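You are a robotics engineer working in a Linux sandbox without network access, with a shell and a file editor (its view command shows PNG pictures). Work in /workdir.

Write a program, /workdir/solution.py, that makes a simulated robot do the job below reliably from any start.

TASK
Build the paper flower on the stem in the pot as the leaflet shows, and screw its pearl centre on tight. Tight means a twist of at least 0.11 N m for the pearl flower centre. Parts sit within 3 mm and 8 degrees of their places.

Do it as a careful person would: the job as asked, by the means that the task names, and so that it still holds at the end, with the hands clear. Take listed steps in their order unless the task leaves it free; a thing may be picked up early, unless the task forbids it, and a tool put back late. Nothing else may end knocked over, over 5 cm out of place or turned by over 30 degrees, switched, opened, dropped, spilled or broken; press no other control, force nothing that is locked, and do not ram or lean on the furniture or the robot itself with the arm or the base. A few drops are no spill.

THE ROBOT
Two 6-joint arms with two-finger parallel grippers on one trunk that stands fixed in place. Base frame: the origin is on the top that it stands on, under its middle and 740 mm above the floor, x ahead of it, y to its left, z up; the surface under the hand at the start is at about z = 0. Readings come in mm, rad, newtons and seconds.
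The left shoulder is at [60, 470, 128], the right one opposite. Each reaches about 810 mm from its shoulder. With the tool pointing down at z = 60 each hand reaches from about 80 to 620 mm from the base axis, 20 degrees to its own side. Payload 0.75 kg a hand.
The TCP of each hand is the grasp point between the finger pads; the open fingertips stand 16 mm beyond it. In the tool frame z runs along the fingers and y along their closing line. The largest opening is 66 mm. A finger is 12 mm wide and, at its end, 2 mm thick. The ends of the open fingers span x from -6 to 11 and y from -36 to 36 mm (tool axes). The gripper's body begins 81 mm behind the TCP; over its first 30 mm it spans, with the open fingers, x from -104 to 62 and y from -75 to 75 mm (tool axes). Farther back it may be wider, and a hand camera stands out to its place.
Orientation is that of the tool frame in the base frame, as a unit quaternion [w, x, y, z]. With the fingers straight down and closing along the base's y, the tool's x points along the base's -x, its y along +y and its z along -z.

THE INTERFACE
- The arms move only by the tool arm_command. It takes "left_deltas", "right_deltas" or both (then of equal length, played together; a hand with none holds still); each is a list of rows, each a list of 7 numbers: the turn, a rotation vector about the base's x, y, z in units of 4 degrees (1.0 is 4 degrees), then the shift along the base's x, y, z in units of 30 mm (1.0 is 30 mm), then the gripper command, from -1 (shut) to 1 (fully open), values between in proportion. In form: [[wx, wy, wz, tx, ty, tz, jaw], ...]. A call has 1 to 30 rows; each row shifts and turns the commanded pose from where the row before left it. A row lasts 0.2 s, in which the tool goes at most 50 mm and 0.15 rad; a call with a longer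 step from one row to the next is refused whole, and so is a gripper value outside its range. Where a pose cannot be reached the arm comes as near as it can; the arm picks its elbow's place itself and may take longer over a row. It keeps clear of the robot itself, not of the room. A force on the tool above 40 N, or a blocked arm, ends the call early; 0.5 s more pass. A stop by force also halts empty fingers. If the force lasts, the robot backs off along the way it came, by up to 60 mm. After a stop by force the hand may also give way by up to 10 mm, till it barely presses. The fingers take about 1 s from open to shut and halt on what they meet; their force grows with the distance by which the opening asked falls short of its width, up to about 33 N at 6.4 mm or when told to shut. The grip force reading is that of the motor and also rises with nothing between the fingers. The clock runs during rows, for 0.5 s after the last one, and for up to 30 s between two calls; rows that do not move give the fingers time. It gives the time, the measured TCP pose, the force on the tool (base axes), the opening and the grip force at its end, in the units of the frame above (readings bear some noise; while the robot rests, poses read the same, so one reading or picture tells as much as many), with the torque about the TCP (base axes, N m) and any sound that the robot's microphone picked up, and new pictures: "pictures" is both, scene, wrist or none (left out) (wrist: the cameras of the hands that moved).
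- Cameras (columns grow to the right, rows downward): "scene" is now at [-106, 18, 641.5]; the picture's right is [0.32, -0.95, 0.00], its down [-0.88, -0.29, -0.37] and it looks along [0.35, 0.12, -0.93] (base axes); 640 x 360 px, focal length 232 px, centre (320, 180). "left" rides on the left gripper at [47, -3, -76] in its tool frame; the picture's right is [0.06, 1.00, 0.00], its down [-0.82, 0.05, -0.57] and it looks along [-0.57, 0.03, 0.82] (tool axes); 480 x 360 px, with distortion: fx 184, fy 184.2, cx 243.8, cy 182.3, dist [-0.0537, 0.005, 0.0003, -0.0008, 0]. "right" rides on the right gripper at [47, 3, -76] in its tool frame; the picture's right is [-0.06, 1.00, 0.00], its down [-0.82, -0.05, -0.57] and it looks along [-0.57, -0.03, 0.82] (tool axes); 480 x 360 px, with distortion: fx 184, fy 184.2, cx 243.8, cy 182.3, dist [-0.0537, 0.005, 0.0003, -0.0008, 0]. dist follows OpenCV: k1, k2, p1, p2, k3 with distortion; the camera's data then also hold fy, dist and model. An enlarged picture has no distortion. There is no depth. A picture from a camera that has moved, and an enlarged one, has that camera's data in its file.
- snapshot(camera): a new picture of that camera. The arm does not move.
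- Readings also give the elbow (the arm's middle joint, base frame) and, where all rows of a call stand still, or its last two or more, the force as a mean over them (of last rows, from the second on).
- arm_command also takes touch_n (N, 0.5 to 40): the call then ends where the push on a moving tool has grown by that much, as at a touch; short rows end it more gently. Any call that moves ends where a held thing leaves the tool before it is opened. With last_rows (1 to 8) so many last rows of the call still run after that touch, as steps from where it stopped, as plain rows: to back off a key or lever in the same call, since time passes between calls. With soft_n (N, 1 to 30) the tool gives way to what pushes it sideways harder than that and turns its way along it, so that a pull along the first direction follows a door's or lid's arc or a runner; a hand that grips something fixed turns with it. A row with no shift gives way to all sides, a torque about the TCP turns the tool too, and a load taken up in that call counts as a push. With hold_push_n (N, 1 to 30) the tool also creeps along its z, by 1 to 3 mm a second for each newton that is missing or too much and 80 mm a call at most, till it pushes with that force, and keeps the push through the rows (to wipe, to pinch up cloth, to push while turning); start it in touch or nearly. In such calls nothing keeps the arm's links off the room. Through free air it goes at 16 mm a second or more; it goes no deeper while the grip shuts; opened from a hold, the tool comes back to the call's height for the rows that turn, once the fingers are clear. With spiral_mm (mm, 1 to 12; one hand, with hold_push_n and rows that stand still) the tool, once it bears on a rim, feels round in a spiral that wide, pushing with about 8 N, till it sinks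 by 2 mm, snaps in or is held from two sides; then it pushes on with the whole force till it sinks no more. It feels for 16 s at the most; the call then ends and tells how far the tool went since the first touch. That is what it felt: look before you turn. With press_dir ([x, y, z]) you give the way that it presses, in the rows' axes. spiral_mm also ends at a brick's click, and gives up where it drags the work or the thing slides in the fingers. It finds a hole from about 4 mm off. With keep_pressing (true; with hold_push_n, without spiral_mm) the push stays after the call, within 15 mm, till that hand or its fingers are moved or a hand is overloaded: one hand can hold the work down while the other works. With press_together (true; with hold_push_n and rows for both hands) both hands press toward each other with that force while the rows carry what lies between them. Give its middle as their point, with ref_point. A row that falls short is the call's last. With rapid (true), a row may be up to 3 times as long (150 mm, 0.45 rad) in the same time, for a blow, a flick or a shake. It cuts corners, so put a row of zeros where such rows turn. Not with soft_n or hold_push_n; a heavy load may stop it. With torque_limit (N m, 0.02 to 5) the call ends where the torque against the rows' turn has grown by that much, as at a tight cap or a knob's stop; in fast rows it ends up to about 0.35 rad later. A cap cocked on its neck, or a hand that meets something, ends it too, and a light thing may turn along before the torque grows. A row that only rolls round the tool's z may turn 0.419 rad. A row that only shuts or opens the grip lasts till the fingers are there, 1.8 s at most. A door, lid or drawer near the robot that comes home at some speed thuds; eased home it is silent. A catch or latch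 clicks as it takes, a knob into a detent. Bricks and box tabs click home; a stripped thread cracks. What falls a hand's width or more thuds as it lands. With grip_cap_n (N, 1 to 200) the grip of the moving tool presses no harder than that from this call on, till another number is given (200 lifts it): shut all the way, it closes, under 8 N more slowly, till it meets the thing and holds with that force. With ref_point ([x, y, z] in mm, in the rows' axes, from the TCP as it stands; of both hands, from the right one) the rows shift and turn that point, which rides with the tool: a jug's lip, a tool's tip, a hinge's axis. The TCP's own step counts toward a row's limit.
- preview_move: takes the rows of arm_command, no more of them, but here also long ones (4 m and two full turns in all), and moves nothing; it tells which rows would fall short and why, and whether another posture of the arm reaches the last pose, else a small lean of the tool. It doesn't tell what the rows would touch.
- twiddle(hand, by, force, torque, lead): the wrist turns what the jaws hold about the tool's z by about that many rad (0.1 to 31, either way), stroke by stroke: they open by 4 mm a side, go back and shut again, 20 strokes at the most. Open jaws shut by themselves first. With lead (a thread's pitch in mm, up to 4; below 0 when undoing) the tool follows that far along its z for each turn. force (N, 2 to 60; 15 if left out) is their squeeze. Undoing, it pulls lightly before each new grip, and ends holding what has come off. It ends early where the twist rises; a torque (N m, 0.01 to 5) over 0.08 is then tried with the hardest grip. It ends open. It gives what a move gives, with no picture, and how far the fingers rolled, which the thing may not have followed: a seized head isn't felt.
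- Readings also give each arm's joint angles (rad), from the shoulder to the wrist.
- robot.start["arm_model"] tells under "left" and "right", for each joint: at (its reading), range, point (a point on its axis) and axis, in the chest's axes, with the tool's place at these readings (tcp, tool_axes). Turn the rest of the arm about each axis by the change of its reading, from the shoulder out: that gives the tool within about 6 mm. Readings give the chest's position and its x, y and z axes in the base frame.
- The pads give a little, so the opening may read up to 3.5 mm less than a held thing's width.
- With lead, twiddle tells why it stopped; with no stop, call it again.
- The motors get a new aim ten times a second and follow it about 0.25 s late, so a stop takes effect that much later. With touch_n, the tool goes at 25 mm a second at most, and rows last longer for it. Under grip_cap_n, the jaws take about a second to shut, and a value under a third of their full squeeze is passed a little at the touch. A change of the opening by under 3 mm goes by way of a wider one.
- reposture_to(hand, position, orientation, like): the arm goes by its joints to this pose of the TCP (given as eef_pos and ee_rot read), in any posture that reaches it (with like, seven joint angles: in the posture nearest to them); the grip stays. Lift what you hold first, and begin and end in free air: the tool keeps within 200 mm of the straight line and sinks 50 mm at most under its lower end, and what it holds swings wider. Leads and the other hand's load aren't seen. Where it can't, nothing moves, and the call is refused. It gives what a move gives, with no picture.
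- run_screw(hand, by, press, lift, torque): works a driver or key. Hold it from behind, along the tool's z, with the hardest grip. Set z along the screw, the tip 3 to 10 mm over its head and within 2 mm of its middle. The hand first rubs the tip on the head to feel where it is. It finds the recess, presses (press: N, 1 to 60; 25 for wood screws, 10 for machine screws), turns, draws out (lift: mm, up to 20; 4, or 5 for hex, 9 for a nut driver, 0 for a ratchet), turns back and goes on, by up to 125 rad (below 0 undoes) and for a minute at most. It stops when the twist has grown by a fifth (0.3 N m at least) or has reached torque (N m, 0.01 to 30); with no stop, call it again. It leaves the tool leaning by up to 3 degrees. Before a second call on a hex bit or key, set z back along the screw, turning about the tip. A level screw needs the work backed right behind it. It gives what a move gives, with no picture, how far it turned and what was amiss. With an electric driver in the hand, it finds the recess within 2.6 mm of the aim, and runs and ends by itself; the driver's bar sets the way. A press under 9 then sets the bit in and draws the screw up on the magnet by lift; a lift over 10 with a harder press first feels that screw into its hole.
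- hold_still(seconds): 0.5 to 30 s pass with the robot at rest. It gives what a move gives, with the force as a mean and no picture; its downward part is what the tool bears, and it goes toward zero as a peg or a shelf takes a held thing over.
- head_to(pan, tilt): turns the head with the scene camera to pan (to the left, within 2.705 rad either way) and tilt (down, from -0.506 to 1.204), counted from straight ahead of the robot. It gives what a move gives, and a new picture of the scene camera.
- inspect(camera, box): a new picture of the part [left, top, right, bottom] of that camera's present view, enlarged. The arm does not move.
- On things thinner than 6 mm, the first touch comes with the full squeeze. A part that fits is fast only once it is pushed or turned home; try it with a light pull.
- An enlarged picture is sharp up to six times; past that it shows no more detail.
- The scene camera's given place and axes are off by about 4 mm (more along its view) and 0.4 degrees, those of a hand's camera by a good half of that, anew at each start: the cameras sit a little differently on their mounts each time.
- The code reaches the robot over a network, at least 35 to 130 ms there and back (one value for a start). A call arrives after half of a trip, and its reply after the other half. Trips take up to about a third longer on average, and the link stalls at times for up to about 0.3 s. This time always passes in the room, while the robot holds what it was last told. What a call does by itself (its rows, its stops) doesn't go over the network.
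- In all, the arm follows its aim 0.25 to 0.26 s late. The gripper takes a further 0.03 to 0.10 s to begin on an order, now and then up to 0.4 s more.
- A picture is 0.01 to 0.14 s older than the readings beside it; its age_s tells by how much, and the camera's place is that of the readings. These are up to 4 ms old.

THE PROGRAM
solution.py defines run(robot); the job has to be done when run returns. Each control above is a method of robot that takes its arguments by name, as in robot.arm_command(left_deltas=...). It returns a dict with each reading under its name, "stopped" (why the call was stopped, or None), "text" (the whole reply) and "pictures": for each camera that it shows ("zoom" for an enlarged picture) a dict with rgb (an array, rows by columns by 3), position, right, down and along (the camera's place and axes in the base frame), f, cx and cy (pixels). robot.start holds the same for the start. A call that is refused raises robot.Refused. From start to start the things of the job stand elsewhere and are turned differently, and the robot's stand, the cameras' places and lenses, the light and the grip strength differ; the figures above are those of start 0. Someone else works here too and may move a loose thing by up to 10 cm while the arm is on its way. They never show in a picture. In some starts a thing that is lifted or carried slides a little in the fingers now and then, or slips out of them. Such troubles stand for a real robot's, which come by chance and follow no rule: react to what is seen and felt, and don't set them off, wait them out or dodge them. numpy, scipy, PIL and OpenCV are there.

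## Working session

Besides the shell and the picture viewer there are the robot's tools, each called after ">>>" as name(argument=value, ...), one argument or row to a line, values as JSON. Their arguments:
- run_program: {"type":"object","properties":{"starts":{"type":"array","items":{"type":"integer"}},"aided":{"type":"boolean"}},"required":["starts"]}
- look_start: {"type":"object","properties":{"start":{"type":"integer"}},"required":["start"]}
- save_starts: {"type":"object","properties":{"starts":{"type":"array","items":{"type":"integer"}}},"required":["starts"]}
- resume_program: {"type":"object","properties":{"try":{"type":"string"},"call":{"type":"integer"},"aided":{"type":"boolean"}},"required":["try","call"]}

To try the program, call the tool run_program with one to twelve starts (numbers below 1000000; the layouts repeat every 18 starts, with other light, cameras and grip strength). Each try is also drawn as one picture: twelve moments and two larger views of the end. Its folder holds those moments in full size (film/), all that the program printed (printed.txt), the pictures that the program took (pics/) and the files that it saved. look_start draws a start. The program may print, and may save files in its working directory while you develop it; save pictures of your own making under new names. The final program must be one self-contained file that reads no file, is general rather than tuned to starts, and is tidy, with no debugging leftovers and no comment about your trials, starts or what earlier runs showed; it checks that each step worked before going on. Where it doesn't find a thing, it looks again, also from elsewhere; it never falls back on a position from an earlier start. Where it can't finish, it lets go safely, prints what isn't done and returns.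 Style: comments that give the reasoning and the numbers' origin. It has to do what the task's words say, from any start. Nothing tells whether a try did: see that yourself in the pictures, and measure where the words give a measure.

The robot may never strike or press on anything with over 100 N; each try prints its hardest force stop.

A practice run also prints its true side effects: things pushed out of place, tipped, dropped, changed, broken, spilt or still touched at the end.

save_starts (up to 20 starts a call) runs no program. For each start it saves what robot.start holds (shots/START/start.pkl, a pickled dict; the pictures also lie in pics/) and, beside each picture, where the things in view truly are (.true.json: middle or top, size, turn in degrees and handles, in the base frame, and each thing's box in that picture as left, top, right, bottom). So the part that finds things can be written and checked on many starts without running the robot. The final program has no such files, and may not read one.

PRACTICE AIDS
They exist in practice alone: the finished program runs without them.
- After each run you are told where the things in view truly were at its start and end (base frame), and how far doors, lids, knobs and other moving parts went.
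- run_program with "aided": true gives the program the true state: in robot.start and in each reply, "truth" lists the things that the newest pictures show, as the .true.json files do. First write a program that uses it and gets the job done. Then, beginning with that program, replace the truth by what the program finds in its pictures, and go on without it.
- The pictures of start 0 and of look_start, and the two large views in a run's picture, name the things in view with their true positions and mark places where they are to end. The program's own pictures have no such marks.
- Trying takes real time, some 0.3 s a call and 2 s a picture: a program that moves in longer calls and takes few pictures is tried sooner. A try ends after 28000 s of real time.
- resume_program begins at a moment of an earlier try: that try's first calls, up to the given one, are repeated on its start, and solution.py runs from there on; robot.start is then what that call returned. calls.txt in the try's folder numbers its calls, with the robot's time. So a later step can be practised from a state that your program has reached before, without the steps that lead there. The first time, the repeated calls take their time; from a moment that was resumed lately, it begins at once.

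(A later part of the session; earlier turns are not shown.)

```bash
cd /workdir && cat src/60_job.py
```

```text
# ------------------------------------------------------------------------------------------------
# The job
# ------------------------------------------------------------------------------------------------

# Turn of each ring's first petal from the first leaf, as the leaflet's steps and its view from above show.
TURNS = {CALYX: 54 * DEG, PURPLE: 30 * DEG, PINK: 0.0, WHITE: 0.0}
PINCH = np.array([2.5, 0, 16])  # the point of the fingers' ends through which a held part's axis runs
HEADINGS = np.arange(60) * 6 * DEG  # 6 degrees divide the symmetry of every part
EASE = 6.0  # the open fingers stand so far off a hub

Grip = namedtuple("Grip", "arm hold")  # hold: the part's pose in tool axes


def hold_of(part, lean, spin):
    """The part's pose in the hand. With a lean of 29 degrees the hand's camera looks down its hole."""
    low_corner = 28.0 if part is SLEEVE else 3.0  # the petals spring from the lowest 2 mm of a hub
    return shift(*PINCH) @ turn(1, np.pi - lean) @ turn(2, spin) @ shift(z=-low_corner - 4.5 * abs(np.sin(lean)))


class Job:
    def __init__(self, robot):
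        self.robot = robot
        self.calibration, self.room = Calibration(robot.start), Room()
        self.arms = [Arm(robot, hand, self.calibration, self.room) for hand in HANDS]
        self.eyes = Eyes(robot, self.calibration, self.room)
        self.survey = Survey(self.eyes, self.calibration, self.room)
        self.stack = self.survey.stack
        self.leaf_yaw = None
        self.offsets = {hand: np.zeros(3) for hand in HANDS}  # where each hand saw the stem, less where the head did

    def calibrate(self):
        survey, calibration = self.survey, self.calibration
        self.room.things[POT] = np.array([[300, -30, 220, 0, STEM_TOP]])  # until it is seen, it may be anywhere here
        survey.stand_back()
        view = self.eyes.turn_head(0, 1.05)
        if not (calibration.find_boards(view) and calibration.add(view)):
            raise Setback("the two boards are not to be seen")
        self.room.boxes = np.r_[WALLS, NEIGHBOUR + calibration.board_poses()[0][:3, 3] * [0, 1, 0]]
        survey.find_leaflet()
        for arm, board in zip(self.arms, calibration.board_poses()):
            good = 0
            for _ in range(20):
                target = board[:3, 3] * [1, survey.random.uniform(0, 1), 1]
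                if good < 9 and survey.look_at(arm, target, survey.random.uniform(300, 420), (5, 35)):
                    if arm.hand not in calibration.fingertips:
                        self.sight_fingers(arm)
                    good += calibration.add(self.eyes.snapshot(arm.hand))
            if good < 6:
                raise Setback(f"the {arm.hand} hand's camera does not make out the boards")
            arm.park()

    def sight_fingers(self, arm):
        """Where the fingertips show in the picture fixes the camera's seat on the hand."""
        view = self.eyes.zoom_on(arm.hand, apply(arm.tool, FINGERTIPS), arm.width / 2 + 10)
        fit = fit_outline([view], Fingers(arm.width), arm.tool, [0.003] * 3 + [3] * 3, (8, 4, 1.5, 0.6))
        if fit.quality > SURE:
            self.calibration.fingertips[arm.hand] = apply(inverse(view.pose) @ fit.pose, FINGERTIPS)

    def stem_for(self, arm):
        """The foot of the stem's axis, as this hand has to aim for it."""
        return self.survey.pot + self.offsets[arm.hand]

    def yaws_for(self, part):
        if part in TURNS:
            return self.leaf_yaw + TURNS[part] + np.arange(part.fold) * 2 * np.pi / part.fold
        return HEADINGS[::2]

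    def merit(self, arm, tools, part, ignore):
        """Millimetres of clearance up to 25, and up to 10 more for room in the joints; under 4 will not do."""
        q = arm.joints_for(tools)
        gap = arm.clearance(q, 2 * (part.radius + EASE), NO_LOAD, (*HANDS, *ignore), floor=False)
        return np.where(gap > 4, np.minimum(gap, 25) + 25 * np.minimum(arm.reserve(q), 0.4), -999)

    def stem_merits(self, arm, part, holds):
        """For each hold and each yaw that the leaflet allows, how well the arm can thread the part."""
        poses = shift(*self.stem_for(arm)) @ turn(2, self.yaws_for(part)) @ inverse(holds)[..., None, :, :]
        return np.minimum(*(self.merit(arm, shift(z=z) @ poses, part, (POT, part)) for z in (STEM_TOP + 25, seat_of(part) + 10)))

    def choose_grip(self, part, pose):
        choices = []
        for arm, lean in itertools.product(self.arms, np.array([26, 32, 18, 38]) * DEG):
            holds = hold_of(part, lean, HEADINGS)
            tools = pose @ inverse(holds)
            merit = np.min([self.merit(arm, shift(z=z) @ tools, part, (part,)) for z in (0, 30, 70)]
                           + [self.stem_merits(arm, part, holds).max(1)], 0) - 25 * abs(lean - 26 * DEG)
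            corners = apply(tools, list(itertools.product((-2, 9), np.array([-1, 1]) * (part.radius + EASE), [16])))
            merit[(corners[..., 2] - self.calibration.floor(corners, 1.0)).min(1) < -2] -= 20
            choices.append((merit.max(), Grip(arm, holds[merit.argmax()])))
        merit, grip = max(choices, key=lambda choice: choice[0])
        if merit < -100:
            raise Setback(f"no hand can take the {part.name} to the stem")
        return grip

    def pick(self, part, sighting, grip):
        """Two looks on the way down, at the angle of the grasp, so that what errors are left cancel."""
        arm, hold = grip
        pose, views = sighting.pose, [sighting.view]
        arm.opening = FULL_OPENING
        arm.travel(arm.joints_for(shift(z=70) @ pose @ inverse(hold)))
        for height, radius in ((22, part.span + 20), (0, 30)):
            view = self.eyes.zoom_on(arm.hand, apply(pose, part.middle), radius)
            near = recognise(view, part, [pose], 12, [0.03, 0.03, 0.1, 3, 3, 3])
            views.insert(0, view)
            fit = fit_outline(views, part, near.pose, LOOSE)
            if near.quality < SURE or fit.quality < SURE:
                raise Setback(f"the {part.name} is not where it was")
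            pose = fit.pose
            arm.opening = 2 * (part.radius + EASE + height / 2)
            arm.glide(shift(z=height) @ pose @ inverse(hold), 4 + height / 3)
        arm.settle(PINCH, apply(pose @ inverse(hold), PINCH), 1.0)
        hold = inverse(arm.tool) @ pose
        hold[1, 3] -= apply(hold, part.middle)[1]  # the fingers centre it
        arm.held, arm.hold = part, hold
        arm.set_opening(0)
        self.check_grip(arm)
        del self.room.things[part]
        arm.glide(shift(z=60) @ arm.tool)

    def check_grip(self, arm):
        if not -4.5 < arm.width - 2 * arm.held.radius < 2.5:
            raise Setback(f"the {arm.held.name} is not in the fingers")

    def sight_held(self, arm):
        """The part's pose in the hand as it is now: it may have slid."""
        arm.rest()
        self.check_grip(arm)
        part, pose = arm.held, arm.tool @ arm.hold
        hub = sight_hub(self.eyes.zoom_on(arm.hand, apply(pose, UP * part.height), part.radius + 5), part, pose)
        if hub.quality < 0.45:
            raise Setback(f"the {part.name} has shifted in the fingers")
        arm.hold = inverse(arm.tool) @ hub.pose
        return hub

    def tool_for(self, arm, yaw, z):
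        """The tool's pose with its part on the stem's axis."""
        return shift(*self.stem_for(arm) + UP * z) @ turn(2, yaw) @ inverse(arm.hold)

    def bring_to_stem(self, arm):
        yaw = self.yaws_for(arm.held)[self.stem_merits(arm, arm.held, arm.hold).argmax()]
        arm.travel(arm.joints_for(self.tool_for(arm, yaw, STEM_TOP + 35)))
        return yaw

    def thread_on(self, arm, yaw):
        part = arm.held
        for _ in range(4):
            arm.glide(self.tool_for(arm, yaw, STEM_TOP + 8), 4)
            for tolerance in (1.0, 0.6):
                hub = self.sight_held(arm)
                foot = sight_tip(hub.view, part, hub.pose, self.survey.thread, self.stem_for(arm))
                if foot is None:
                    raise Setback(f"the stem does not show through the {part.name}")
                self.offsets[arm.hand][:2] = (foot - self.survey.pot)[:2]
                arm.settle(arm.hold[:3, 3], foot, tolerance)
            if arm.feed(arm.hold[:3, 3], foot + UP * (STEM_TOP - 9)):
                return
        raise Setback(f"the {part.name} does not go onto the stem")

    def put_on(self, part):
        self.survey.stand_back()
        self.survey.find_pot()
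        sighting = self.survey.find_part(part)
        grip = self.choose_grip(part, sighting.pose)
        arm = grip.arm
        self.pick(part, sighting, grip)
        yaw = self.bring_to_stem(arm)
        self.thread_on(arm, yaw)
        lowest = max(seat_of(part) + 2, STEM_TOP - 80 - (35 if part is SLEEVE else 10))
        arm.glide(self.tool_for(arm, yaw, lowest), 6)
        arm.set_opening(2 * (part.radius + EASE))
        arm.held = None
        arm.glide(self.tool_for(arm, yaw, STEM_TOP + 25))
        self.stack.append(part)
        self.survey.note_pot(self.survey.pot)
        self.survey.stand_back()
        sighting = self.survey.examine("scene", part, self.survey.pot)
        if part is LEAVES:
            self.leaf_yaw = yaw_of(sighting.pose)

    def take_stock(self):
        self.survey.stand_back()
        self.survey.find_leaflet()
        self.survey.find_pot()
        for part in PARTS:
            self.survey.find_part(part)
```

```bash
cd /workdir && cat src/40_shapes.py src/45_held.py
```

```text
# ------------------------------------------------------------------------------------------------
# The things of the job, and how their poses are read from pictures.
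# Sizes and colours (hue in degrees, saturation) were measured in close-up pictures.
# ------------------------------------------------------------------------------------------------

GREEN, CREAM, GRAVEL = (104, 0.5), (38, 0.1), (40, 0.13)
GOLD, BRASS, SHADED_BRASS = (43, 0.65), (41, 1.1), (43, 0.9)
HOLE = 4.53  # radius of the hole in every hub
STEM_RADIUS, STEM_TOP, THREAD_LENGTH = 4.0, 198.0, 15.5
POT_RADIUS, SOIL_RADIUS, SOIL_TOP = 60.0, 54.0, 71.0

# A piece of outline: points, points just ahead of them (anticlockwise round the inside, as the eye
# sees it), the inside's colour (None: brighter than outside), and how true the model is there (mm).
Line = namedtuple("Line", "points ahead colour spread")
Sighting = namedtuple("Sighting", "pose quality view")


def rim(radius, z, count, colour, spread, sense=1):
    points = circle(radius, z, count)
    return Line(points, apply(turn(2, 0.01 * sense), points), colour, spread)


def piece(line, keep):
    return line._replace(points=line.points[keep], ahead=line.ahead[keep])


def silhouette(corners, eye, count, colour, spread):
    """The outline of a convex body, given by points of its surface."""
    rays = corners - eye
    along = unit(rays.mean(0))
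    right = unit(np.cross(along, [0.3, 0.5, 0.1]))
    flat = 1000 * rays @ np.array([right, np.cross(right, along)]).T / (rays @ along)[:, None]
    loop = cv2.convexHull(flat.astype(np.float32), returnPoints=False)[:, 0]
    loop = np.r_[loop, loop[0]]
    way = np.r_[0, np.cumsum(norm(np.diff(flat[loop], axis=0), axis=1))]
    points, ahead = (np.array([np.interp((np.arange(count) + lead) * way[-1] / count, way, values)
                               for values in corners[loop].T]).T for lead in (0.4, 0.45))
    return Line(points, ahead, colour, spread)


def lathe(profile, count=48):
    return np.concatenate([circle(radius, z, count) for radius, z in profile])


def tilts(angle, count):
    return [turn(2, heading) @ turn(1, angle) @ turn(2, -heading) for heading in np.arange(count) * 2 * np.pi / count]


class Part:
    """A loose part. Its own z runs up its hole, from the lower face."""

    radius = height = 12.0  # of the hub, by which it is held
    fold = 1  # it looks the same so many times in a turn
    cell = 1.2  # grain of the coarse search (mm)

    def __init__(self, name, colour, span):
        self.name, self.colour, self.span = name, colour, span

    @property
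    def middle(self):
        return UP * self.height / 2

    def balls_at(self, pose):
        """Its bulk, for keeping clear of things."""
        centres = apply(pose, self.balls[:, :3])
        return np.concatenate([centres, np.zeros_like(centres[..., :1]) + self.balls[:, 3:]], -1)

    def lying(self, attitude):
        """Its pose, so turned, on a level surface through the origin."""
        lowest = apply(attitude, lathe([(self.radius, 0), (self.radius, self.height)]) - self.middle)[:, 2].min()
        return shift(z=-lowest) @ attitude @ shift(*-self.middle)

    def end_face(self, eye):
        """Hole and edge of the end that shows."""
        z, sense = (self.height, 1) if eye[2] > self.height / 2 else (0, -1)
        if abs(unit(eye - UP * z)[2]) < 0.3:
            return []
        return [rim(HOLE, z, 32, None, 0.1, -sense), rim(self.radius, z, 48, None, 0.1, sense)]


class Ring(Part):
    """A hub with leaves or petals. edge: points (outward, sideways, up) along one side of a petal, to its tip."""

    def __init__(self, name, colour, fold, edge):
        super().__init__(name, colour, edge[-1][0])
        self.fold, self.cell = fold, 1.0 + self.span / 80
        spline, round_about = CubicSpline(np.linspace(0, 1, len(edge)), edge), turn(2, np.arange(fold) * 2 * np.pi / fold)
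        shares = np.linspace(0.05, 0.92, 48 // fold)
        self.petals = [apply(round_about, np.r_[spline(shares - lead), spline(shares + lead) * [1, -1, 1]]).reshape(-1, 3)
                       for lead in (0, 0.01)]
        outward, width, up = max(edge, key=lambda point: point[1])
        blades = apply(round_about, [[outward, 0, up / 2], [self.span - 0.8 * width, 0, up / 2]]).reshape(-1, 3)
        self.balls = np.r_[[[0, 0, 4, 14]], np.c_[blades, np.full(2 * fold, width)]]

    def lines(self, eye):
        points, ahead = self.petals if eye[2] > 0 else self.petals[::-1]
        return self.end_face(eye) + [Line(points, ahead, self.colour, 1.0)]  # petals differ by a millimetre or two

    def attitudes(self):
        return [lean @ turn(2, yaw) for lean in [np.eye(4), turn(0, np.pi)] + tilts(16 * DEG, 6)
                for yaw in np.arange(0, 360 / self.fold, 10) * DEG]


class Sleeve(Part):
    radius, height = 10.0, 45.0
    balls = np.array([[0, 0, z, 13] for z in (8, 22, 37)], float)

    def lines(self, eye):
        face = self.end_face(eye)  # it is brighter than the wall, but not than the bench behind it
        return (face[:1] + [piece(edge, edge.points[:, :2] @ eye[:2] > 200) for edge in face[1:]]
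                + [silhouette(lathe([(10, 0), (10, 45)]), eye, 70, self.colour, 0.2)])

    def attitudes(self):
        return [np.eye(4)] + tilts(15 * DEG, 6) + tilts(90 * DEG, 24)[:12]


class Pearl(Part):
    """A white dome on a twelve-sided gold band."""

    radius, height, fold, cell = 13.5, 13.0, 12, 0.8
    balls = np.array([[0, 0, 10, 17]], float)
    BAND = lathe([(14, 0), (14, 13)], 12)
    DOME = lathe([(13 * np.cos(angle), 13 + 11.5 * np.sin(angle)) for angle in np.arange(0, 90, 8) * DEG])

    def lines(self, eye):
        whole = silhouette(np.r_[self.BAND, self.DOME], eye, 90, GOLD, 0.15)
        on_band = whole.points[:, 2] < self.height + 0.1
        if eye[2] > self.height:
            return [piece(whole, on_band), silhouette(self.DOME, eye, 60, None, 0.15)]
        return [piece(whole, on_band), piece(whole._replace(colour=None), ~on_band)]

    def attitudes(self):
        return [np.eye(4), turn(2, 15 * DEG)] + tilts(20 * DEG, 8) + tilts(90 * DEG, 16)


class Fingers:
    """The ends of the two black fingers in tool axes, as their own hand's camera sees them."""

    middle = FINGERTIPS
    CORNERS = np.array([[11, 7.6, 3.4], [8.8, 1.6, 15.4], [8.8, 0, 15.4], [-1.3, 0, 15.4], [-3, 0.4, 3.4]])

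    def __init__(self, width):
        self.width = width

    def lines(self, eye):
        along = np.r_[np.linspace(0.1, 0.9, 8), 1.5, np.linspace(2.1, 2.9, 10), np.linspace(3.1, 3.5, 4)]
        return [Line(*((np.array([np.interp(along - lead * side, range(5), values) for values in self.CORNERS.T]).T
                        + [0, self.width / 2, 0]) * [1, side, 1] for lead in (0, 0.01)), None, 0.1) for side in (1, -1)]


class Thread:
    """The brass end of the stem, down to whatever is stacked round it. The origin is at the foot of the pot."""

    middle, cell, span = UP * (STEM_TOP - 6), 0.5, 14.0

    def __init__(self, stack_top=SOIL_TOP):
        self.corners = lathe([(3.8, max(stack_top, STEM_TOP - THREAD_LENGTH)), (3.8, STEM_TOP - 1.6), (3.1, STEM_TOP)])

    def lines(self, eye):
        return [silhouette(self.corners, eye, 60, BRASS, 0.15)]


class Pot:
    """Known by its gravel and its stem."""

    name, colour, span, cell, middle = "pot", GRAVEL, SOIL_RADIUS, 1.8, UP * SOIL_TOP

    def lines(self, eye):
        shaft = lathe([(STEM_RADIUS, SOIL_TOP + 60), (STEM_RADIUS, STEM_TOP - THREAD_LENGTH)])
        return [rim(SOIL_RADIUS, SOIL_TOP, 90, GRAVEL, 0.8), silhouette(shaft, eye, 40, GREEN, 0.4),
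                silhouette(Thread().corners, eye, 20, BRASS, 0.4)]


POT = Pot()
LEAVES = Ring("leaf pair", (114, 0.6), 2, [(21.9, 9.5, 1.1), (35.5, 16.8, 2.4), (47.7, 21.4, 6.2),
                                           (61.4, 20.8, 11.7), (74.7, 11.8, 17.2), (83.5, 0, 22.3)])
SLEEVE = Sleeve("sleeve", GREEN, 16.0)
CALYX = Ring("calyx", (170, 0.65), 5, [(19, 7.5, 1.1), (25, 10, 1.2), (31.5, 11.8, 1.9),
                                       (38.1, 10.5, 3.4), (43.6, 6.5, 4.9), (49.2, 0, 6.8)])
PURPLE = Ring("purple ring", (-97, 0.4), 6, [(46, 25.5, 11.4), (51.2, 25.1, 15.1), (59.4, 21.9, 19.7),
                                             (67.3, 15, 24.3), (71.6, 6.7, 26.8), (72.7, 0, 28.2)])
PINK = Ring("pink ring", (-5, 0.45), 6, [(37.5, 20.5, 8.1), (43.4, 19.6, 11.5), (48.2, 17.2, 14.3),
                                         (51.8, 13.8, 16.6), (55.4, 8.8, 18.9), (57.9, 0, 20.8)])
WHITE = Ring("white ring", CREAM, 5, [(26.2, 17.8, 3), (31.5, 17, 5.8), (35.2, 15.1, 8),
                                      (38, 12.3, 9.8), (40.7, 7.5, 11.8), (42.2, 0, 12.8)])
STAMENS = Ring("stamen ring", (44, 0.75), 12, [(21.2, 5.7, 3.3), (21.8, 2.9, 3.3), (22, 0, 3.3)])
PEARL = Pearl("pearl", CREAM, 14.0)
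PARTS = (LEAVES, SLEEVE, CALYX, PURPLE, PINK, WHITE, STAMENS, PEARL)  # the leaflet's steps 2 to 9


def outline_of(shape, pose, view):
    return [line for line in shape.lines(apply(inverse(pose), view.eye)) if len(line.points)]


def outward(pixels, ahead):
    return unit(ahead - pixels)[:, ::-1] * [-1, 1]


def coarse_search(view, shape, poses, reach):
    """Slide each of these poses up to reach across a level plan of the view. Best first."""
    centre, cell = apply(poses[0], shape.middle), shape.cell
    outlines = []
    for pose in poses:
        outlines.append([(line.colour, *((view.on_level(view.project(apply(pose, points)), centre[2]) - centre)[:, :2] / cell
                                         for points in line[:2])) for line in outline_of(shape, pose, view)])
    size = int(max(abs(points).max() for outline in outlines for _, points, _ in outline)) + 4
    slack = int(reach / cell)
    steps = np.arange(-size - slack, size + slack + 1) * cell
    pixels = view.project(centre + np.stack(np.meshgrid(steps, steps, 0, indexing="ij"), -1)[:, :, 0])
    plans = {colour: blur(sample(view.layer(colour), np.clip(pixels, 0, view.size - 1)), 0.8)
             for outline in outlines for colour, _, _ in outline}
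    found = []
    for pose, outline in zip(poses, outlines):
        stencils = {colour: np.zeros((2 * size + 1,) * 2, np.float32) for colour, _, _ in outline}
        for colour, points, ahead in outline:
            for side in (-1, 1):  # a plan is a picture's mirror image, so outward() points inward here
                cells = np.round(points + 1.5 * side * outward(points, ahead)).astype(int) + size
                np.add.at(stencils[colour], tuple(cells.T), side * (0.6 if colour is None else 1))
        scores = sum(cv2.matchTemplate(plans[colour], stencil, cv2.TM_CCORR) for colour, stencil in stencils.items())
        _, score, _, (j, i) = cv2.minMaxLoc(scores)
        count = sum(len(points) for _, points, _ in outline)
        found.append(Sighting(shift((i - slack) * cell, (j - slack) * cell) @ pose, score / count, view))
    return sorted(found, key=lambda sighting: -sighting.quality)


def find_edges(view, line, pose, offset, reach):
    """For each point of a line, the strongest edge across it: pixels, normals, and which were found."""
    pixels, ahead = (view.project(apply(pose, points)) + offset for points in line[:2])
    normals, layer = outward(pixels, ahead), view.layer(line.colour)
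    profiles = sample(layer, pixels[:, None] + normals[:, None] * np.arange(-reach - 1, reach + 2.0)[:, None])
    nearness = 1 - 0.5 * np.linspace(-1, 1, 2 * reach + 1) ** 2
    places, heights = peaks((profiles[:, :-2] - profiles[:, 2:]) * nearness)
    edges = pixels + normals * (places - reach)[:, None]
    hidden = (sample(view.black, pixels - 4 * normals) > 0.5) | ~view.inside(pixels, reach + 2)
    return edges, normals, (heights > (0.035 if line.colour is None else 0.15)) & ~hidden, hidden


def fit_outline(views, shape, pose, spread, reaches=(2.5, 1.2, 0.6)):
    """Refine a pose by the edges in some views. spread: how far it may have to turn about, and shift along,
    the base's axes. The quality is the share of the unhidden outline that lies on an edge."""
    pivot = shift(*apply(pose, shape.middle))
    scales = [view.scale(pivot[:3, 3]) for view in views]
    # Each further view may lie a little aside of the first, since the calibration is not perfect.
    aside = [1e-3] + [4 if view.camera != views[0].camera else 0.05 for view in views[1:]]
    spread = np.r_[spread, np.repeat(np.multiply(aside, scales), 2)]
    x = np.zeros(len(spread))

    def posed(x):
        return pivot @ motion(x[:6]) @ inverse(pivot) @ pose

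    def misses(x):
        now = posed(x)
        return np.concatenate([((view.project(apply(now, points)) + offset - edges) * normals).sum(1)
                               for view, offset, (points, edges, normals) in zip(views, x[6:].reshape(-1, 2), matches)])

    for reach in reaches:
        matches, shown, total = [], 0, 0
        for view, scale, offset in zip(views, scales, x[6:].reshape(-1, 2)):
            pieces = []
            for line in outline_of(shape, posed(x), view):
                span = int(max(reach, 2.5 * line.spread) * scale) + 2
                edges, normals, found, hidden = find_edges(view, line, posed(x), offset, span)
                sigma = norm([line.spread * scale, (reach - reaches[-1]) * scale / 4, 0.3])
                pieces.append([line.points[found], edges[found], normals[found] / sigma])
                shown, total = shown + (~hidden).sum(), total + len(hidden)
            matches.append([np.concatenate(column) for column in zip(*pieces)])
        x, _ = robust_fit(misses, x, spread, 4)
    return Sighting(posed(x), (abs(misses(x)) < 2).sum() / max(shown, 0.4 * total), views[0])


def recognise(view, shape, poses, reach, spread):
    """The best fit near any of these poses. A fallen thing is the less likely reading of a picture."""
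    fits = [fit_outline([view], shape, guess.pose, spread) for guess in coarse_search(view, shape, poses, reach)[:4]]
    return max(fits, key=lambda fit: fit.quality - 0.04 * (tilt_of(fit.pose) > 45 * DEG))


def blobs(views, shape, grid, allowed, count):
    """Points of a level grid round which the views show a patch of the shape's colour and size."""
    width = 0.65 * shape.span / norm(grid[1, 0] - grid[0, 0])
    plan = np.zeros(grid.shape[:2], np.float32)
    for view in views:
        pixels = view.project(grid)
        shown = view.inside(pixels, 1) & (sample(cv2.dilate(view.black, disc(1)), pixels) == 0)
        values = np.where(shown, sample(view.layer(shape.colour), pixels), 99)
        ground = cv2.morphologyEx(values, cv2.MORPH_OPEN, disc(2 * width))
        plan = np.maximum(plan, np.clip(values - ground, 0, 1) * shown * allowed)
    response = blur(plan, width) - blur(plan, 2 * width)
    for _ in range(count):
        _, height, _, (j, i) = cv2.minMaxLoc(response)
        if height > 0.04:
            yield grid[i, j]
        response[norm(grid - grid[i, j], axis=-1) < 1.2 * shape.span + 10] = 0


# ------------------------------------------------------------------------------------------------
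# A held part, seen down its hole by the hand's own camera
# ------------------------------------------------------------------------------------------------

def window(view, *outlines, margin=0):
    """1 for the pixels inside all of these convex outlines, and margin pixels beyond."""
    mask = np.ones(view.rgb.shape[:2], np.uint8)
    for points in outlines:
        hull = cv2.convexHull(np.round(view.project(points) * 16).astype(np.int32))
        mask &= cv2.fillConvexPoly(np.zeros_like(mask), hull, 1, shift=4)
    return (cv2.dilate if margin > 0 else cv2.erode)(mask, disc(abs(margin))).astype(np.float32)


def slide(view, field, stencil, centre, reach):
    """Slide a stencil, drawn for a thing at centre, up to reach (mm) across the view: best score and centre."""
    scale = view.scale(centre)
    slack = int(reach * scale)
    padded = cv2.copyMakeBorder(field, *[slack] * 4, cv2.BORDER_CONSTANT)
    _, score, _, best = cv2.minMaxLoc(cv2.matchTemplate(padded, stencil, cv2.TM_CCORR))
    return score, centre + view.pose[:3, :2] @ (np.array(best) - slack) / scale


def edge_field(view):
    """Anything may lie behind a held part, so an edge may have either sign. Squaring the gradient,
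    as a complex number, keeps its line and drops its sign. Its size levels off at 1."""
    down, right = np.gradient(blur(np.log(view.rgb + 25), 2.0), axis=(0, 1))
    squared = ((right + 1j * down) ** 2).sum(-1)
    squared /= abs(squared) + 0.012 ** 2
    return np.dstack([squared.real, squared.imag]).astype(np.float32)


def slide_circles(view, field, pose, radii, reach):
    """Find circles that lie round the pose's origin: the share of them that shows, and their centre."""
    stencil = np.zeros_like(field)
    for radius in radii:
        pixels, ahead = (view.project(apply(pose, points)) for points in rim(radius, 0, int(30 * radius), None, 0)[:2])
        normals = (outward(pixels, ahead) @ [1, 1j]) ** 2
        shown = view.inside(pixels)
        np.add.at(stencil, tuple(np.round(pixels[shown]).astype(int).T[::-1]), np.c_[normals.real, normals.imag][shown])
    return slide(view, field, stencil / (30 * sum(radii)), pose[:3, 3], reach)


def sight_hub(view, part, pose):
    """The upper face tells by its size how far off the part is; the hole's lower edge tells its axis."""
    height = part.height - 0.6  # its edges are chamfered
    field, face = edge_field(view), pose @ shift(z=height)
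    for steps, reach in ((np.arange(-4, 10, 1.0), 8), (np.arange(-0.6, 0.7, 0.3), 0.5)):
        ray = unit(face[:3, 3] - view.eye)
        fits = [slide_circles(view, field, shift(*ray * step) @ face, [part.radius, HOLE], reach) for step in steps]
        upper, face[:3, 3] = max(fits, key=lambda fit: fit[0])
    field *= window(view, apply(face, circle(HOLE + 0.3, 0, 48)))[..., None]
    lower, bottom = slide_circles(view, field, face @ shift(z=-height), [HOLE], 1 + part.height / 6)
    tipping = motion([*np.cross(face[:3, 2], unit(face[:3, 3] - bottom)) @ face[:3, :3], 0, 0, 0])
    return Sighting(face @ tipping @ shift(z=-height), min(upper, lower), view)


def sight_tip(view, part, pose, thread, foot):
    """Where the stem's foot is, by the brass that shows through the hole. None if too little does."""
    hole = window(view, *(apply(pose, circle(HOLE, z, 48)) for z in (0, part.height)), margin=-2)
    # The flat top counts little: it mirrors the colour of the part above it.
    stencil = window(view, foot + thread.corners) - 0.8 * window(view, foot + circle(3, STEM_TOP, 48))
    score, tip = slide(view, (view.layer(SHADED_BRASS) - 0.45) * hole, stencil, foot + UP * STEM_TOP, 9)
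    return tip - UP * STEM_TOP if score > view.scale(tip) ** 2 else None  # two square millimetres of brass


def triangulate(views, centre, radius, reach):
    """The centre of a level circle that shows within reach of this one in all views."""
    shares, across = [], []
    for view in views:
        share, point = slide_circles(view, edge_field(view), shift(*centre), [radius], reach)
        ray = unit(point - view.eye)
        shares.append(share)
        across.append(np.eye(3) - np.outer(ray, ray))
    centre = np.linalg.solve(sum(across), sum(flatten @ view.eye for flatten, view in zip(across, views)))
    stray = max(norm(flatten @ (centre - view.eye)) for flatten, view in zip(across, views))
    return Sighting(shift(*centre), np.median(shares) * (stray < 1), views[0])
```

```bash
cd /workdir && cat src/50_survey.py dev/rec.py dev/trace.py dev/t6.py dev/t8.py dev/t9.py lib.py ed.py
```

```text
# ------------------------------------------------------------------------------------------------
# Keeping track of where everything is
# ------------------------------------------------------------------------------------------------

SURE = 0.55  # least quality of a fit: true ones have 0.7 and more, chance gives under 0.45
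LOOSE = [0.2, 0.2, 0.2, 5, 5, 3]  # spreads (see fit_outline) for a thing that lies about,
UPRIGHT = [0.004, 0.004, 0.2, 5, 5, 1]  # and for one that is known to be upright at a given height


def seat_of(part):
    """Height of a part's lower face in the finished flower."""
    return SOIL_TOP + sum(below.height for below in PARTS[:PARTS.index(part)])


def level_grid(z):
    return np.stack(np.meshgrid(np.arange(-60, 690, 3.0), np.arange(-620, 560, 3.0), [z], indexing="ij"), -1)[:, :, 0]


class Survey:
    """Finds the things with the head's camera and, where that fails, with the hands' cameras."""

    def __init__(self, eyes, calibration, room):
        self.eyes, self.calibration, self.room = eyes, calibration, room
        self.random = np.random.default_rng(0)
        self.stack = []  # the parts that are on the stem
        self.places = {}  # where the loose parts were last seen
        self.pot = None  # where its foot was last seen
        self.overview = []  # the head's latest pictures of the whole bench

    def stand_back(self):
        """Clear the head's view. Anything may have moved since it last looked."""
        for arm in sorted(self.room.arms.values(), key=lambda arm: -arm.tool[2, 3]):
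            arm.park()
        self.overview = []

    def bench_views(self):
        if not self.overview:
            self.overview = [self.eyes.zoom("scene", list(itertools.product(xs, ys, [0])))
                             for xs in ((-40, 320), (260, 620)) for ys in ((-560, 10), (-50, 480))]
        return self.overview

    def find_leaflet(self):
        """By the purple in its pictures: steps 5 and 7 and the ring of the view from above."""
        view = self.eyes.zoom("scene", list(itertools.product((470, 640), (-470, 300), (0, 200))))
        purple = blur(view.layer((PURPLE.colour[0], 0.25)), 3)
        rings = [(-126, 42, 28, 3), (-126, 42, 14, -2), (-126, 42, 40, -1), (152, 143, 7, 1), (-50, 103, 7, 0.3)]
        points = np.concatenate([circle(radius, 0, 8)[:, ::-1] + [0, y, z] for y, z, radius, _ in rings])
        weights = np.repeat([weight for *_, weight in rings], 8) / 8
        x, y, yaw = np.meshgrid(np.arange(440, 640, 5), np.arange(-340, 200, 5), np.arange(-15, 16, 1.5) * DEG)
        poses = shift(x.ravel(), y.ravel()) @ turn(2, yaw.ravel()) @ LEAFLET_STAND
        scores = np.concatenate([sample(purple, view.project(apply(batch, points))) @ weights
                                 for batch in np.array_split(poses, 20)])
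        if scores.max() < 0.4:
            raise Setback("the leaflet is not to be seen")
        self.room.leaflet = poses[scores.argmax()]

    def guesses(self, shape, point):
        """The poses that the shape may have near this point, and their spread."""
        if shape is POT:
            return [shift(*point[:2])], UPRIGHT
        if shape in self.stack:
            yaws = np.arange(0, 360 / shape.fold, 8) * DEG
            return list(shift(*point[:2], seat_of(shape)) @ turn(2, yaws)), UPRIGHT
        spot = shift(*point[:2], self.calibration.floor(point))
        return [spot @ shape.lying(attitude) for attitude in shape.attitudes()], LOOSE

    def examine(self, camera, shape, point):
        """A close look for the shape near this point."""
        poses, spread = self.guesses(shape, point)
        radius = 130 if shape is POT else 1.2 * shape.span + 25
        view = self.eyes.zoom_on(camera, apply(poses[0], shape.middle), radius)
        sighting = recognise(view, shape, poses, 15 + shape.span / 3, spread)
        return sighting if sighting.quality > SURE else None

    def search(self, views, shape):
        """Examine the likeliest places in these views, best first."""
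        loose = shape is not POT and shape not in self.stack
        grid = level_grid(apply(self.guesses(shape, np.zeros(3))[0][0], shape.middle)[2])
        spots = np.concatenate([grid, np.zeros_like(grid[..., :1])], -1)[..., None, :]
        allowed = self.room.gap(spots, (*HANDS, shape) if loose else (*HANDS, *self.room.things)) > -3
        ranked = []
        for point in blobs(views, shape, grid, allowed, 6):
            view = min(views, key=lambda view: abs(view.project(point) / view.size - 0.5).max())
            ranked.append(coarse_search(view, shape, self.guesses(shape, point)[0], 15 + shape.span / 2)[0])
        for guess in sorted(ranked, key=lambda guess: -guess.quality)[:3]:
            sighting = guess.quality > 0.15 and self.examine(guess.view.camera, shape, apply(guess.pose, shape.middle))
            if sighting:
                return sighting
        return None

    def look_at(self, arm, target, distance, slant, count=3):
        """Bring a hand's camera to that distance from the target, slant degrees (from, to) off the vertical.
        Of count random clear postures it takes the nearest. Tells whether it got there."""
        first, second = turn(2, self.random.uniform(-np.pi, np.pi, (2, 200)))
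        tools = (shift(*target) @ first @ turn(1, self.random.uniform(*slant, 200) * DEG) @ second
                 @ shift(z=distance) @ turn(1, np.pi) @ shift(*-self.calibration.mount(arm.hand)[:3, 3]))
        postures = arm.joints_for(tools)
        postures = postures[arm.clearance(postures) > 25][:count]
        try:
            arm.travel(min(postures, key=lambda q: norm(q - arm.q), default=arm.q))
        except Setback:
            return False
        return len(postures) > 0

    def find(self, shape, last):
        """Look where it last was, then all over the bench, then from above with the hands."""
        sighting = last is not None and self.examine("scene", shape, last) or self.search(self.bench_views(), shape)
        spots = [[x, y, 0] for x in (440, 150) for y in (-20, -280, 260)]
        for spot in np.array(([] if last is None else [last] * 2) + spots, float):
            if sighting:
                break
            arm = self.room.arms["left" if spot[1] > 0 else "right"]
            self.stand_back()
            if self.look_at(arm, spot * [1, 1, 0], 330, (0, 30)):
                sighting = self.search([self.eyes.snapshot(arm.hand)], shape)
        if not sighting:
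            raise Setback(f"the {shape.name} is nowhere to be seen")
        return sighting

    def find_part(self, part):
        sighting = self.find(part, self.places.get(part))
        self.note_part(part, sighting.pose)
        return sighting

    def note_part(self, part, pose):
        self.places[part] = apply(pose, part.middle)
        self.room.things[part] = np.array([[x, y, radius, 0, z + radius] for x, y, z, radius in part.balls_at(pose)])

    @property
    def thread(self):
        return Thread(seat_of(PARTS[len(self.stack)]))

    def sight_thread(self, camera, foot):
        view = self.eyes.zoom_on(camera, foot + Thread.middle, 25)
        return recognise(view, self.thread, [shift(*foot)], 9, [1e-4] * 3 + [2, 2, 0.01])

    def pot_stays(self):
        """Whether the head still sees the stem's end about where it was. Notes its exact place."""
        sighting = self.sight_thread("scene", self.pot)
        if sighting.quality > SURE:
            self.note_pot(sighting.pose[:3, 3])
        return sighting.quality > SURE

    def find_pot(self):
        """By the topmost wide ring on the stem or, before there is one, by the pot itself."""
        if self.pot is None or not self.pot_stays():
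            marker = ([POT] + [part for part in self.stack if part.span > 40])[-1]
            self.note_pot(self.find(marker, self.pot).pose[:3, 3])
            self.pot_stays()

    def note_pot(self, place):
        self.pot = place * [1, 1, 0]
        levels = [(POT_RADIUS, SOIL_TOP), (STEM_RADIUS, STEM_TOP)] + [
            (part.span, seat_of(part) + (part.balls[:, 2] + part.balls[:, 3]).max()) for part in self.stack]
        self.room.things[POT] = np.array([[*place[:2], radius, 0, top] for radius, top in levels])
import pickle as _pk, threading as _th, time as _tm, os as _os, sys as _sys, faulthandler as _fh
class Rec:
    """development only: logs every call; kills the try when it hangs"""
    def __init__(s,robot,limit=900):
        s._r=robot; s.start=robot.start; s.Refused=robot.Refused; s.f=open('log.pkl','wb'); s.n=0; s.t0=_tm.time(); s.limit=limit
        s._log('start',{},robot.start)
    def _log(s,name,kw,r):
        _fh.dump_traceback_later(150,exit=True,file=_sys.__stderr__)
        if _tm.time()-s.t0>s.limit: print('WATCHDOG',flush=True); _os._exit(3)
        d={k:v for k,v in r.items() if k!='pictures'}; d['wall']=_tm.time()-s.t0
        d['pictures']={c:{a:b for a,b in p.items() if a!='rgb'} for c,p in r.get('pictures',{}).items()}
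        _pk.dump((name,kw,d),s.f); s.f.flush(); s.last=r
    def __getattr__(s,name):
        fn=getattr(s._r,name)
        def w(**kw):
            r=fn(**kw); s.n+=1; s._log(name,kw,r); return r
        return w


# ---- development tracing ----
np.set_printoptions(precision=1,suppress=True,linewidth=200)
_TF=open('trace.txt','w');_R=[None];_N=[0]
def tr(*a):
    r=_R[0];_TF.write(f"[{r.n} {r.last.get('clock',0):.0f}s] "+' '.join(str(x) for x in a)+'\n');_TF.flush()
def _nm(s): return getattr(s,'name',type(s).__name__)
def _ps(p): return f"{p[:3,3]} ax{p[:2,2]/DEG} tilt {tilt_of(p)/DEG:.1f} yaw {yaw_of(p)/DEG:.1f}"
def _draw(v,shape,pose):
    im=(255*(v.rgb/255)**.8)[...,::-1].astype(np.uint8).copy()
    for l in outline_of(shape,pose,v):
        for p in np.clip(v.project(apply(pose,l.points)),-999,1999): cv2.circle(im,tuple(int(x) for x in np.round(p*16)),16,(0,0,255),-1,cv2.LINE_AA,4)
    _N[0]+=1;f=f'o{_N[0]:03d}';cv2.imwrite(f+'.jpg',im);return f
_fit,_rec,_in=fit_outline,recognise,[0]
def fit_outline(views,shape,*a,**k):
    s=_fit(views,shape,*a,**k)
    if not _in[0]: tr('  fit',len(views),views[0].camera,_nm(shape),f'q{s.quality:.2f}',_ps(s.pose),_draw(views[0],shape,s.pose))
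    return s
def recognise(view,shape,*a,**k):
    _in[0]=1;s=_rec(view,shape,*a,**k);_in[0]=0
    tr('  rec',view.camera,_nm(shape),f'q{s.quality:.2f}',_ps(s.pose),_draw(view,shape,s.pose));return s
def _wrap(cls,name,post=None,pre=None):
    f=getattr(cls,name,None)
    if f is None: return
    def w(self,*a,**k):
        if pre: pre(self,*a,**k)
        r=f(self,*a,**k)
        if post: tr(name,post(self,r,*a,**k))
        return r
    setattr(cls,name,w)
def _hs(h): return f"{h[:3,3]} lean {np.arctan2(h[0,2],-h[2,2])/DEG:.1f} side {h[1,2]/DEG:.1f} spin {np.arctan2(h[1,0],h[1,1])/DEG:.1f}"
_si=Setback.__init__
def _sinit(s,*a): _si(s,*a);tr('SETBACK',*a)
Setback.__init__=_sinit
_wrap(Arm,'settle',lambda s,r,p,t,*a:f"miss {apply(s.tool,p)-t}")
_wrap(Arm,'glide',lambda s,r,t,*a,**k:f"{s.hand} to {t[:3,3]} miss {(s.tool-t)[:3,3]} F{_R[0].last.get(s.hand+'_force')}")
_wrap(Arm,'set_opening',lambda s,r,o,*a,**k:f"{o} -> {s.width} {_R[0].last[s.hand+'_grip_force']}N")
_wrap(Job,'choose_grip',lambda s,g,p,*a,**k:f"{p.name} {g.arm.hand} {_hs(g.hold)}" if g else None)
_wrap(Job,'pick',lambda s,h,p,si,g,*a,**k:_hs(g.arm.hold))
_wrap(Job,'sight_held',lambda s,h,arm,*a,**k:f"q{h.quality:.2f} "+_hs(arm.hold)+f" o{_N[0]:03d}")
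_NG=[]
def _ng(s,p,st): _NG.append(np.r_[apply(s.tool,p),-s.strain@s.rates(p)[:,2]])
_wrap(Arm,'nudge',None,_ng)
_wrap(Arm,'feed',lambda s,r,p,t,*a,**k:f"{r} "+' '.join('%.1f,%.1f,%.0f/%.0f'%tuple(x-np.r_[t[:2],STEM_TOP,0]) for x in _NG+[np.r_[apply(s.tool,p),0]]),lambda *a,**k:_NG.clear())
class _Hub:
    def __init__(s,p,extra=[]): s.p=p;s.extra=extra
    def lines(s,eye): return [rim(s.p.radius,s.p.height-.6,40,0,0),rim(HOLE,s.p.height-.6,10,0,0),rim(HOLE,0,30,0,0)]+s.extra
_sh,_st=sight_hub,sight_tip
def sight_hub(v,p,pose):
    s=_sh(v,p,pose);_draw(v,_Hub(p),s.pose)
    if s.quality<.5: tr('  hub',f'q{s.quality:.2f} o{_N[0]:03d}')
    return s
def sight_tip(v,p,pose,th,foot):
    f=_st(v,p,pose,th,foot)
    if f is not None:
        _N[0]-=1;_draw(v,_Hub(p,[Line(apply(inverse(pose),f+circle(3.8,196.4,12)),0,0,0)]),pose);tr('  tip',f,'moved',f-foot,'hub-tip',pose[:3,3]-f-UP*STEM_TOP)
    return f
def save(job,tag):
    c,s=job.calibration,job.survey;ix=lambda p:-1 if p is POT else PARTS.index(p)
    _pk.dump(dict(start={k:v for k,v in job.robot.start.items()},x=c.x,boards=c.boards,greys=c.greys,tips=c.fingertips,boxes=job.room.boxes,leaflet=job.room.leaflet,things={ix(p):v for p,v in job.room.things.items()},
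      stack=len(s.stack),places={ix(p):v for p,v in s.places.items()},pot=s.pot,yaw=job.leaf_yaw,notes=job.offsets,arms=[(a.q,a.aim,a.opening,a.width) for a in job.arms],read=job.eyes.wide['scene'].read),open(f'state_{tag}.pkl','wb'))
    tr('STATE',tag,'call',job.robot.n)
def restore(robot,f):
    d=_pk.load(open(f,'rb'));robot.start=d['start'];job=Job(robot);c,s=job.calibration,job.survey;th=PARTS+(POT,)
    c.x,c.boards,c.greys,c.fingertips,job.room.boxes,job.room.leaflet,s.pot,job.leaf_yaw,job.offsets=[d[k] for k in'x boards greys tips boxes leaflet pot yaw notes'.split()]
    job.room.things.update({th[i]:v for i,v in d['things'].items()});s.places.update({th[i]:v for i,v in d['places'].items()});s.stack+=PARTS[:d['stack']]
    for a,v in zip(job.arms,d['arms']): a.q,a.aim,a.opening,a.width=v
    job.eyes.wide['scene'].read=d['read'];return job
_tri=triangulate
class _Ci:
    def __init__(s,r): s.r=r
    def lines(s,eye): return [rim(s.r,0,20,0,0)]
def triangulate(vs,c,r,reach):
    s=_tri(vs,c,r,reach);tr('  tri',r,f'q{s.quality:.2f}',s.pose[:3,3],*[_draw(v,_Ci(r),s.pose) for v in vs]);return s
def T(job,tag,cam='scene'):
    job.eyes.zoom_on(cam,job.survey.pot+UP*195,40)
    tr('TRUTH',tag,'; '.join(f"{t['name'].split()[0]} {t['centre'][:2] if t['name'][:2] in('we','pe') else ''} z{t['foot_top_z'][0]} y{t['yaw']:.0f} t{t['tilt']}" for t in job.robot.last['truth'] if t['name'].split()[0] in('pearl','yellow','weighted','small','pink','large')))
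def txt(r): return [l for l in r['text'].split('\n') if not l.startswith(('left','chest','head','right','clock'))]
def run(robot):
    robot=_R[0]=Rec(robot,1500);job=Job(robot)
    job.calibrate();job.take_stock()
    for i,p in enumerate(PARTS[:-1]):
        save(job,i);job.put_on(p)
    save(job,7)
def run(robot):
    robot=_R[0]=Rec(robot,900);job=restore(robot,'/workdir/runs/016_start1/state_7.pkl');sv=job.survey
    part=PEARL;s=sv.find_part(part);arm=job.arms[1]
    holds=shift(0,0,16)@turn(1,np.pi)@turn(2,(np.arange(12)*30+15)*DEG)@shift(z=-2.5)
    m=np.min([job.merit(arm,shift(z=z)@s.pose@inverse(holds),part,(part,)) for z in(0,30,70)],0)
    job.pick(part,s,Grip(arm,holds[m.argmax()]))
    yaws=HEADINGS;q=arm.joints_for(job.tool_for(arm,yaws,STEM_TOP));yaw=yaws[abs(q[:,5]).argmin()]
    vs=[]
    for side in (1,-1,0):
        t=job.tool_for(arm,yaw,STEM_TOP+14)@shift(-20,30*side,0)
        arm.travel(arm.joints_for(t)) if side==1 else arm.glide(t)
        vs.insert(0,job.eyes.zoom_on(arm.hand,sv.pot+UP*192,18))
    c=triangulate(vs,sv.pot+UP*187.4,12,8).pose[:3,3];c=triangulate(vs,c,12,2).pose[:3,3]
    foot=triangulate(vs,c+UP*10.6,3.1,1.5).pose[:3,3]-UP*STEM_TOP;job.offsets[arm.hand]=foot-sv.pot
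    pose=arm.tool@arm.hold;v=job.eyes.zoom_on(arm.hand,apply(pose,UP*12),20);f=recognise(v,part,[pose],5,[.02,.02,.05,2,2,2]);arm.hold=inverse(arm.tool)@f.pose;tr(_hs(arm.hold))
    arm.glide(job.tool_for(arm,yaw,STEM_TOP+8),4)
    sv.look_at(job.arms[0],sv.pot+UP*195,230,(68,78),10);T(job,'hover','left')
    p=arm.hold[:3,3];arm.settle(p,foot,.4);arm.feed(p,foot+UP*(STEM_TOP-10),6);T(job,'fed','left')
    _pk.dump((arm.hold,arm.q,arm.aim,foot,job.arms[0].q),open('fed.pkl','wb'));tr('FED')
    for by in (3.14,6.3,12.6,20,20,10):
        r=robot.twiddle(hand=arm.hand,by=by,lead=1.25,torque=0.16);arm.note(r);tr(by,r['stopped'],txt(r),r['right_wrist_torque'],apply(arm.tool,p)-foot);T(job,'tw','left')
        if r['stopped']:break
def run(robot):
    robot=_R[0]=Rec(robot,900);job=restore(robot,'/workdir/runs/016_start1/state_7.pkl');sv=job.survey;arm=job.arms[1]
    arm.hold,arm.q,arm.aim,foot,job.arms[0].q=_pk.load(open('/workdir/runs/018_start1/fed.pkl','rb'));arm.held=PEARL;arm.opening=0
    def rep(tag,r): tr(tag,(r['stopped'] or '')[:200],f"q6 {arm.q[5]:.3f} lag {1000*(arm.aim-arm.q)[5]:.1f} Tz {r['right_wrist_torque'][2]} w {arm.width}",(arm.tool@hold)[:3,3]-c)
    pose=arm.tool@arm.hold;y0=yaw_of(pose);c=np.r_[foot[:2],194.5]
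    hold=shift(0,0,16)@turn(1,np.pi)@turn(2,15*DEG)@shift(z=-1.5)
    def arc(a,b): return arm.joints_for(shift(*c)@turn(2,y0+np.linspace(a,b,int(abs(a-b)/7.5)+1)[1:]*DEG)@inverse(hold))
    arm.rest();a=0
    for s in range(12):
        arm.set_opening(40);arm.free_move(arc(a,120));arm.rest()
        v=job.eyes.zoom_on(arm.hand,c+UP*12,22);f=recognise(v,PEARL,[shift(*c)@turn(2,y0)],5,[1e-3,1e-3,.1,3,3,.01]);c=f.pose[:3,3].copy()
        arm.glide(shift(*c)@turn(2,y0+120*DEG)@inverse(hold));arm.settle(hold[:3,3],c,.4)
        arm.set_opening(0)
        r=arm.follow(arc(120,-90),torque_limit=.06);rep('roll',r);a=-90;c[2]-=1.25*210/360
        T(job,s,'left')
        if r['stopped']: break
    _pk.dump((arm.q,arm.aim,c),open('seat.pkl','wb'));tr('SEAT')
    for i in range(24):
        r=arm.play([arm.aim+np.eye(6)[5]*.03]*2);rep('step',r)
        if i%6==5: T(job,i,'left')
import pickle,glob,sys,json,time,os
for _f in sorted(glob.glob('/workdir/src/*.py')): exec(compile(open(_f).read(),_f,'exec'))
from mont import mont
np.set_printoptions(precision=2,suppress=True,linewidth=170)
def rundir(n):
    a=str(n).split('.');return glob.glob(f'/workdir/runs/{int(a[0]):03d}_start'+(a[1] if len(a)>1 else '*'))[0]
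class Pic(dict):
    def __missing__(s,k):
        if k=='rgb': return cv2.imread(s['file'])[...,::-1].copy()
        raise KeyError(k)
def load(n):
    d=rundir(n);f=open(d+'/log.pkl','rb');L=[]
    while True:
        try:L.append(pickle.load(f))
        except Exception:break
    for c in('scene','left','right','zoom'):
        fs=sorted(glob.glob(d+f'/pics/*_{c}.png'),key=lambda x:int(os.path.basename(x).split('_')[0]));rs=[(kw,r) for _,kw,r in L if c in r['pictures']]
        if len(fs)!=len(rs): fs=fs[-len(rs):] if len(fs)>len(rs) else [None]*(len(rs)-len(fs))+fs
        for f,(kw,r) in zip(fs,rs): r['pictures'][c]=Pic(r['pictures'][c],file=f,camera=kw.get('camera','scene') if c=='zoom' else c)
    return L
def truth(L):
    T={}
    for x in L:
        for t in x[2].get('truth',[]):T.setdefault(t['name'],t)
    return T
def calib(n,step=1,force=False):
    L=load(n);cal=Calibration(L[0][2]);fn=f'/workdir/dev/cal_{n}.pkl'
    if os.path.exists(fn) and not force: cal.x,cal.boards,cal.covariance=pickle.load(open(fn,'rb'));return cal
    v=View([r for k,_,r in L if k=='head_to'][0]['pictures']['scene'],'scene',cal);cal.find_boards(v);cal.add(v)
    for h in HANDS:
        for r in [r for k,kw,r in L[1:] if h in r['pictures']][::step]: cal.add(View(r['pictures'][h],h,cal))
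    pickle.dump((cal.x,cal.boards,cal.covariance),open(fn,'wb'));return cal
def views(L,cal,kind='zoom'): return [View(r['pictures'][kind],r['pictures'][kind]['camera'],cal) for k,kw,r in L if kind in r['pictures']]
def bgr(v,g=1): return (255*(np.clip(v.rgb if hasattr(v,'rgb') else v,0,255)/255)**g)[...,::-1].astype(np.uint8).copy()
def dots(im,px,col=(0,0,255),r=1,k=1):
    for p in np.reshape(px,(-1,2)): cv2.circle(im,tuple(int(x) for x in np.round(((p+.5)*k-.5)*16)),int(r*16),col,-1,cv2.LINE_AA,4)
    return im
def filepic(f): return Pic(json.load(open(f[:-4]+'.json')),file=f)
def loadrun(n):
    L=load(n);cal=Calibration(L[0][2]);cal.x,cal.boards,cal.covariance,index=pickle.load(open(rundir(n)+'/cal.pkl','rb'))[:4]
    for cam in ('scene','left','right'):
        for v in views(L,cal,cam)[:10]:
            px=v.project(apply(np.array(cal.board_poses()),np.r_[circle(60,0,40),circle(110,0,80)]));c=sample(blur(v.rgb,1.5),px[v.inside(px,3)]);c=c[c.max(1)>0.5*np.percentile(v.rgb,70)]
            cal.greys[cam]+=list(c/c.mean(1,keepdims=True))
    return L,cal,index
NAMES=dict(zip(['green paper leaf pair','green stem sleeve','teal paper calyx','large purple petal ring','pink petal ring','small white petal ring','yellow stamen ring','pearl flower centre'],PARTS))
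def show(v,p,pose,g=.8,col=(0,0,255),im=None):
    return dots(bgr(v,g) if im is None else im,v.project(apply(pose,np.concatenate([l.points for l in p.lines(apply(inverse(pose),v.eye))]))),col,r=1.2)
def loadstate(n):
    L=load(n);cal=Calibration(L[0][2]);d=pickle.load(open(sorted(glob.glob(rundir(n)+'/state_*.pkl'))[0],'rb'))
    cal.x,cal.boards,cal.greys,cal.fingertips=d['x'],d['boards'],d['greys'],d['tips'];return L,cal
def hs(h): return f"{h[:3,3]} lean {np.arctan2(h[0,2],-h[2,2])/DEG:.1f} side {h[1,2]/DEG:.1f} spin {np.arctan2(h[1,0],h[1,1])/DEG:.1f}"
import os
os.chdir('/workdir')
def sub(f,a,b,n=1):
    s=open(f).read();assert s.count(a)>=1,(f,a);assert n==0 or s.count(a)==1,('many',f,a);open(f,'w').write(s.replace(a,b))
def cut(f,a,b,new):
    "replace from the start of a up to the start of b (None: the end)"
    s=open(f).read();i=s.index(a);j=len(s) if b is None else s.index(b,i+1);open(f,'w').write(s[:i]+new+s[j:])
```

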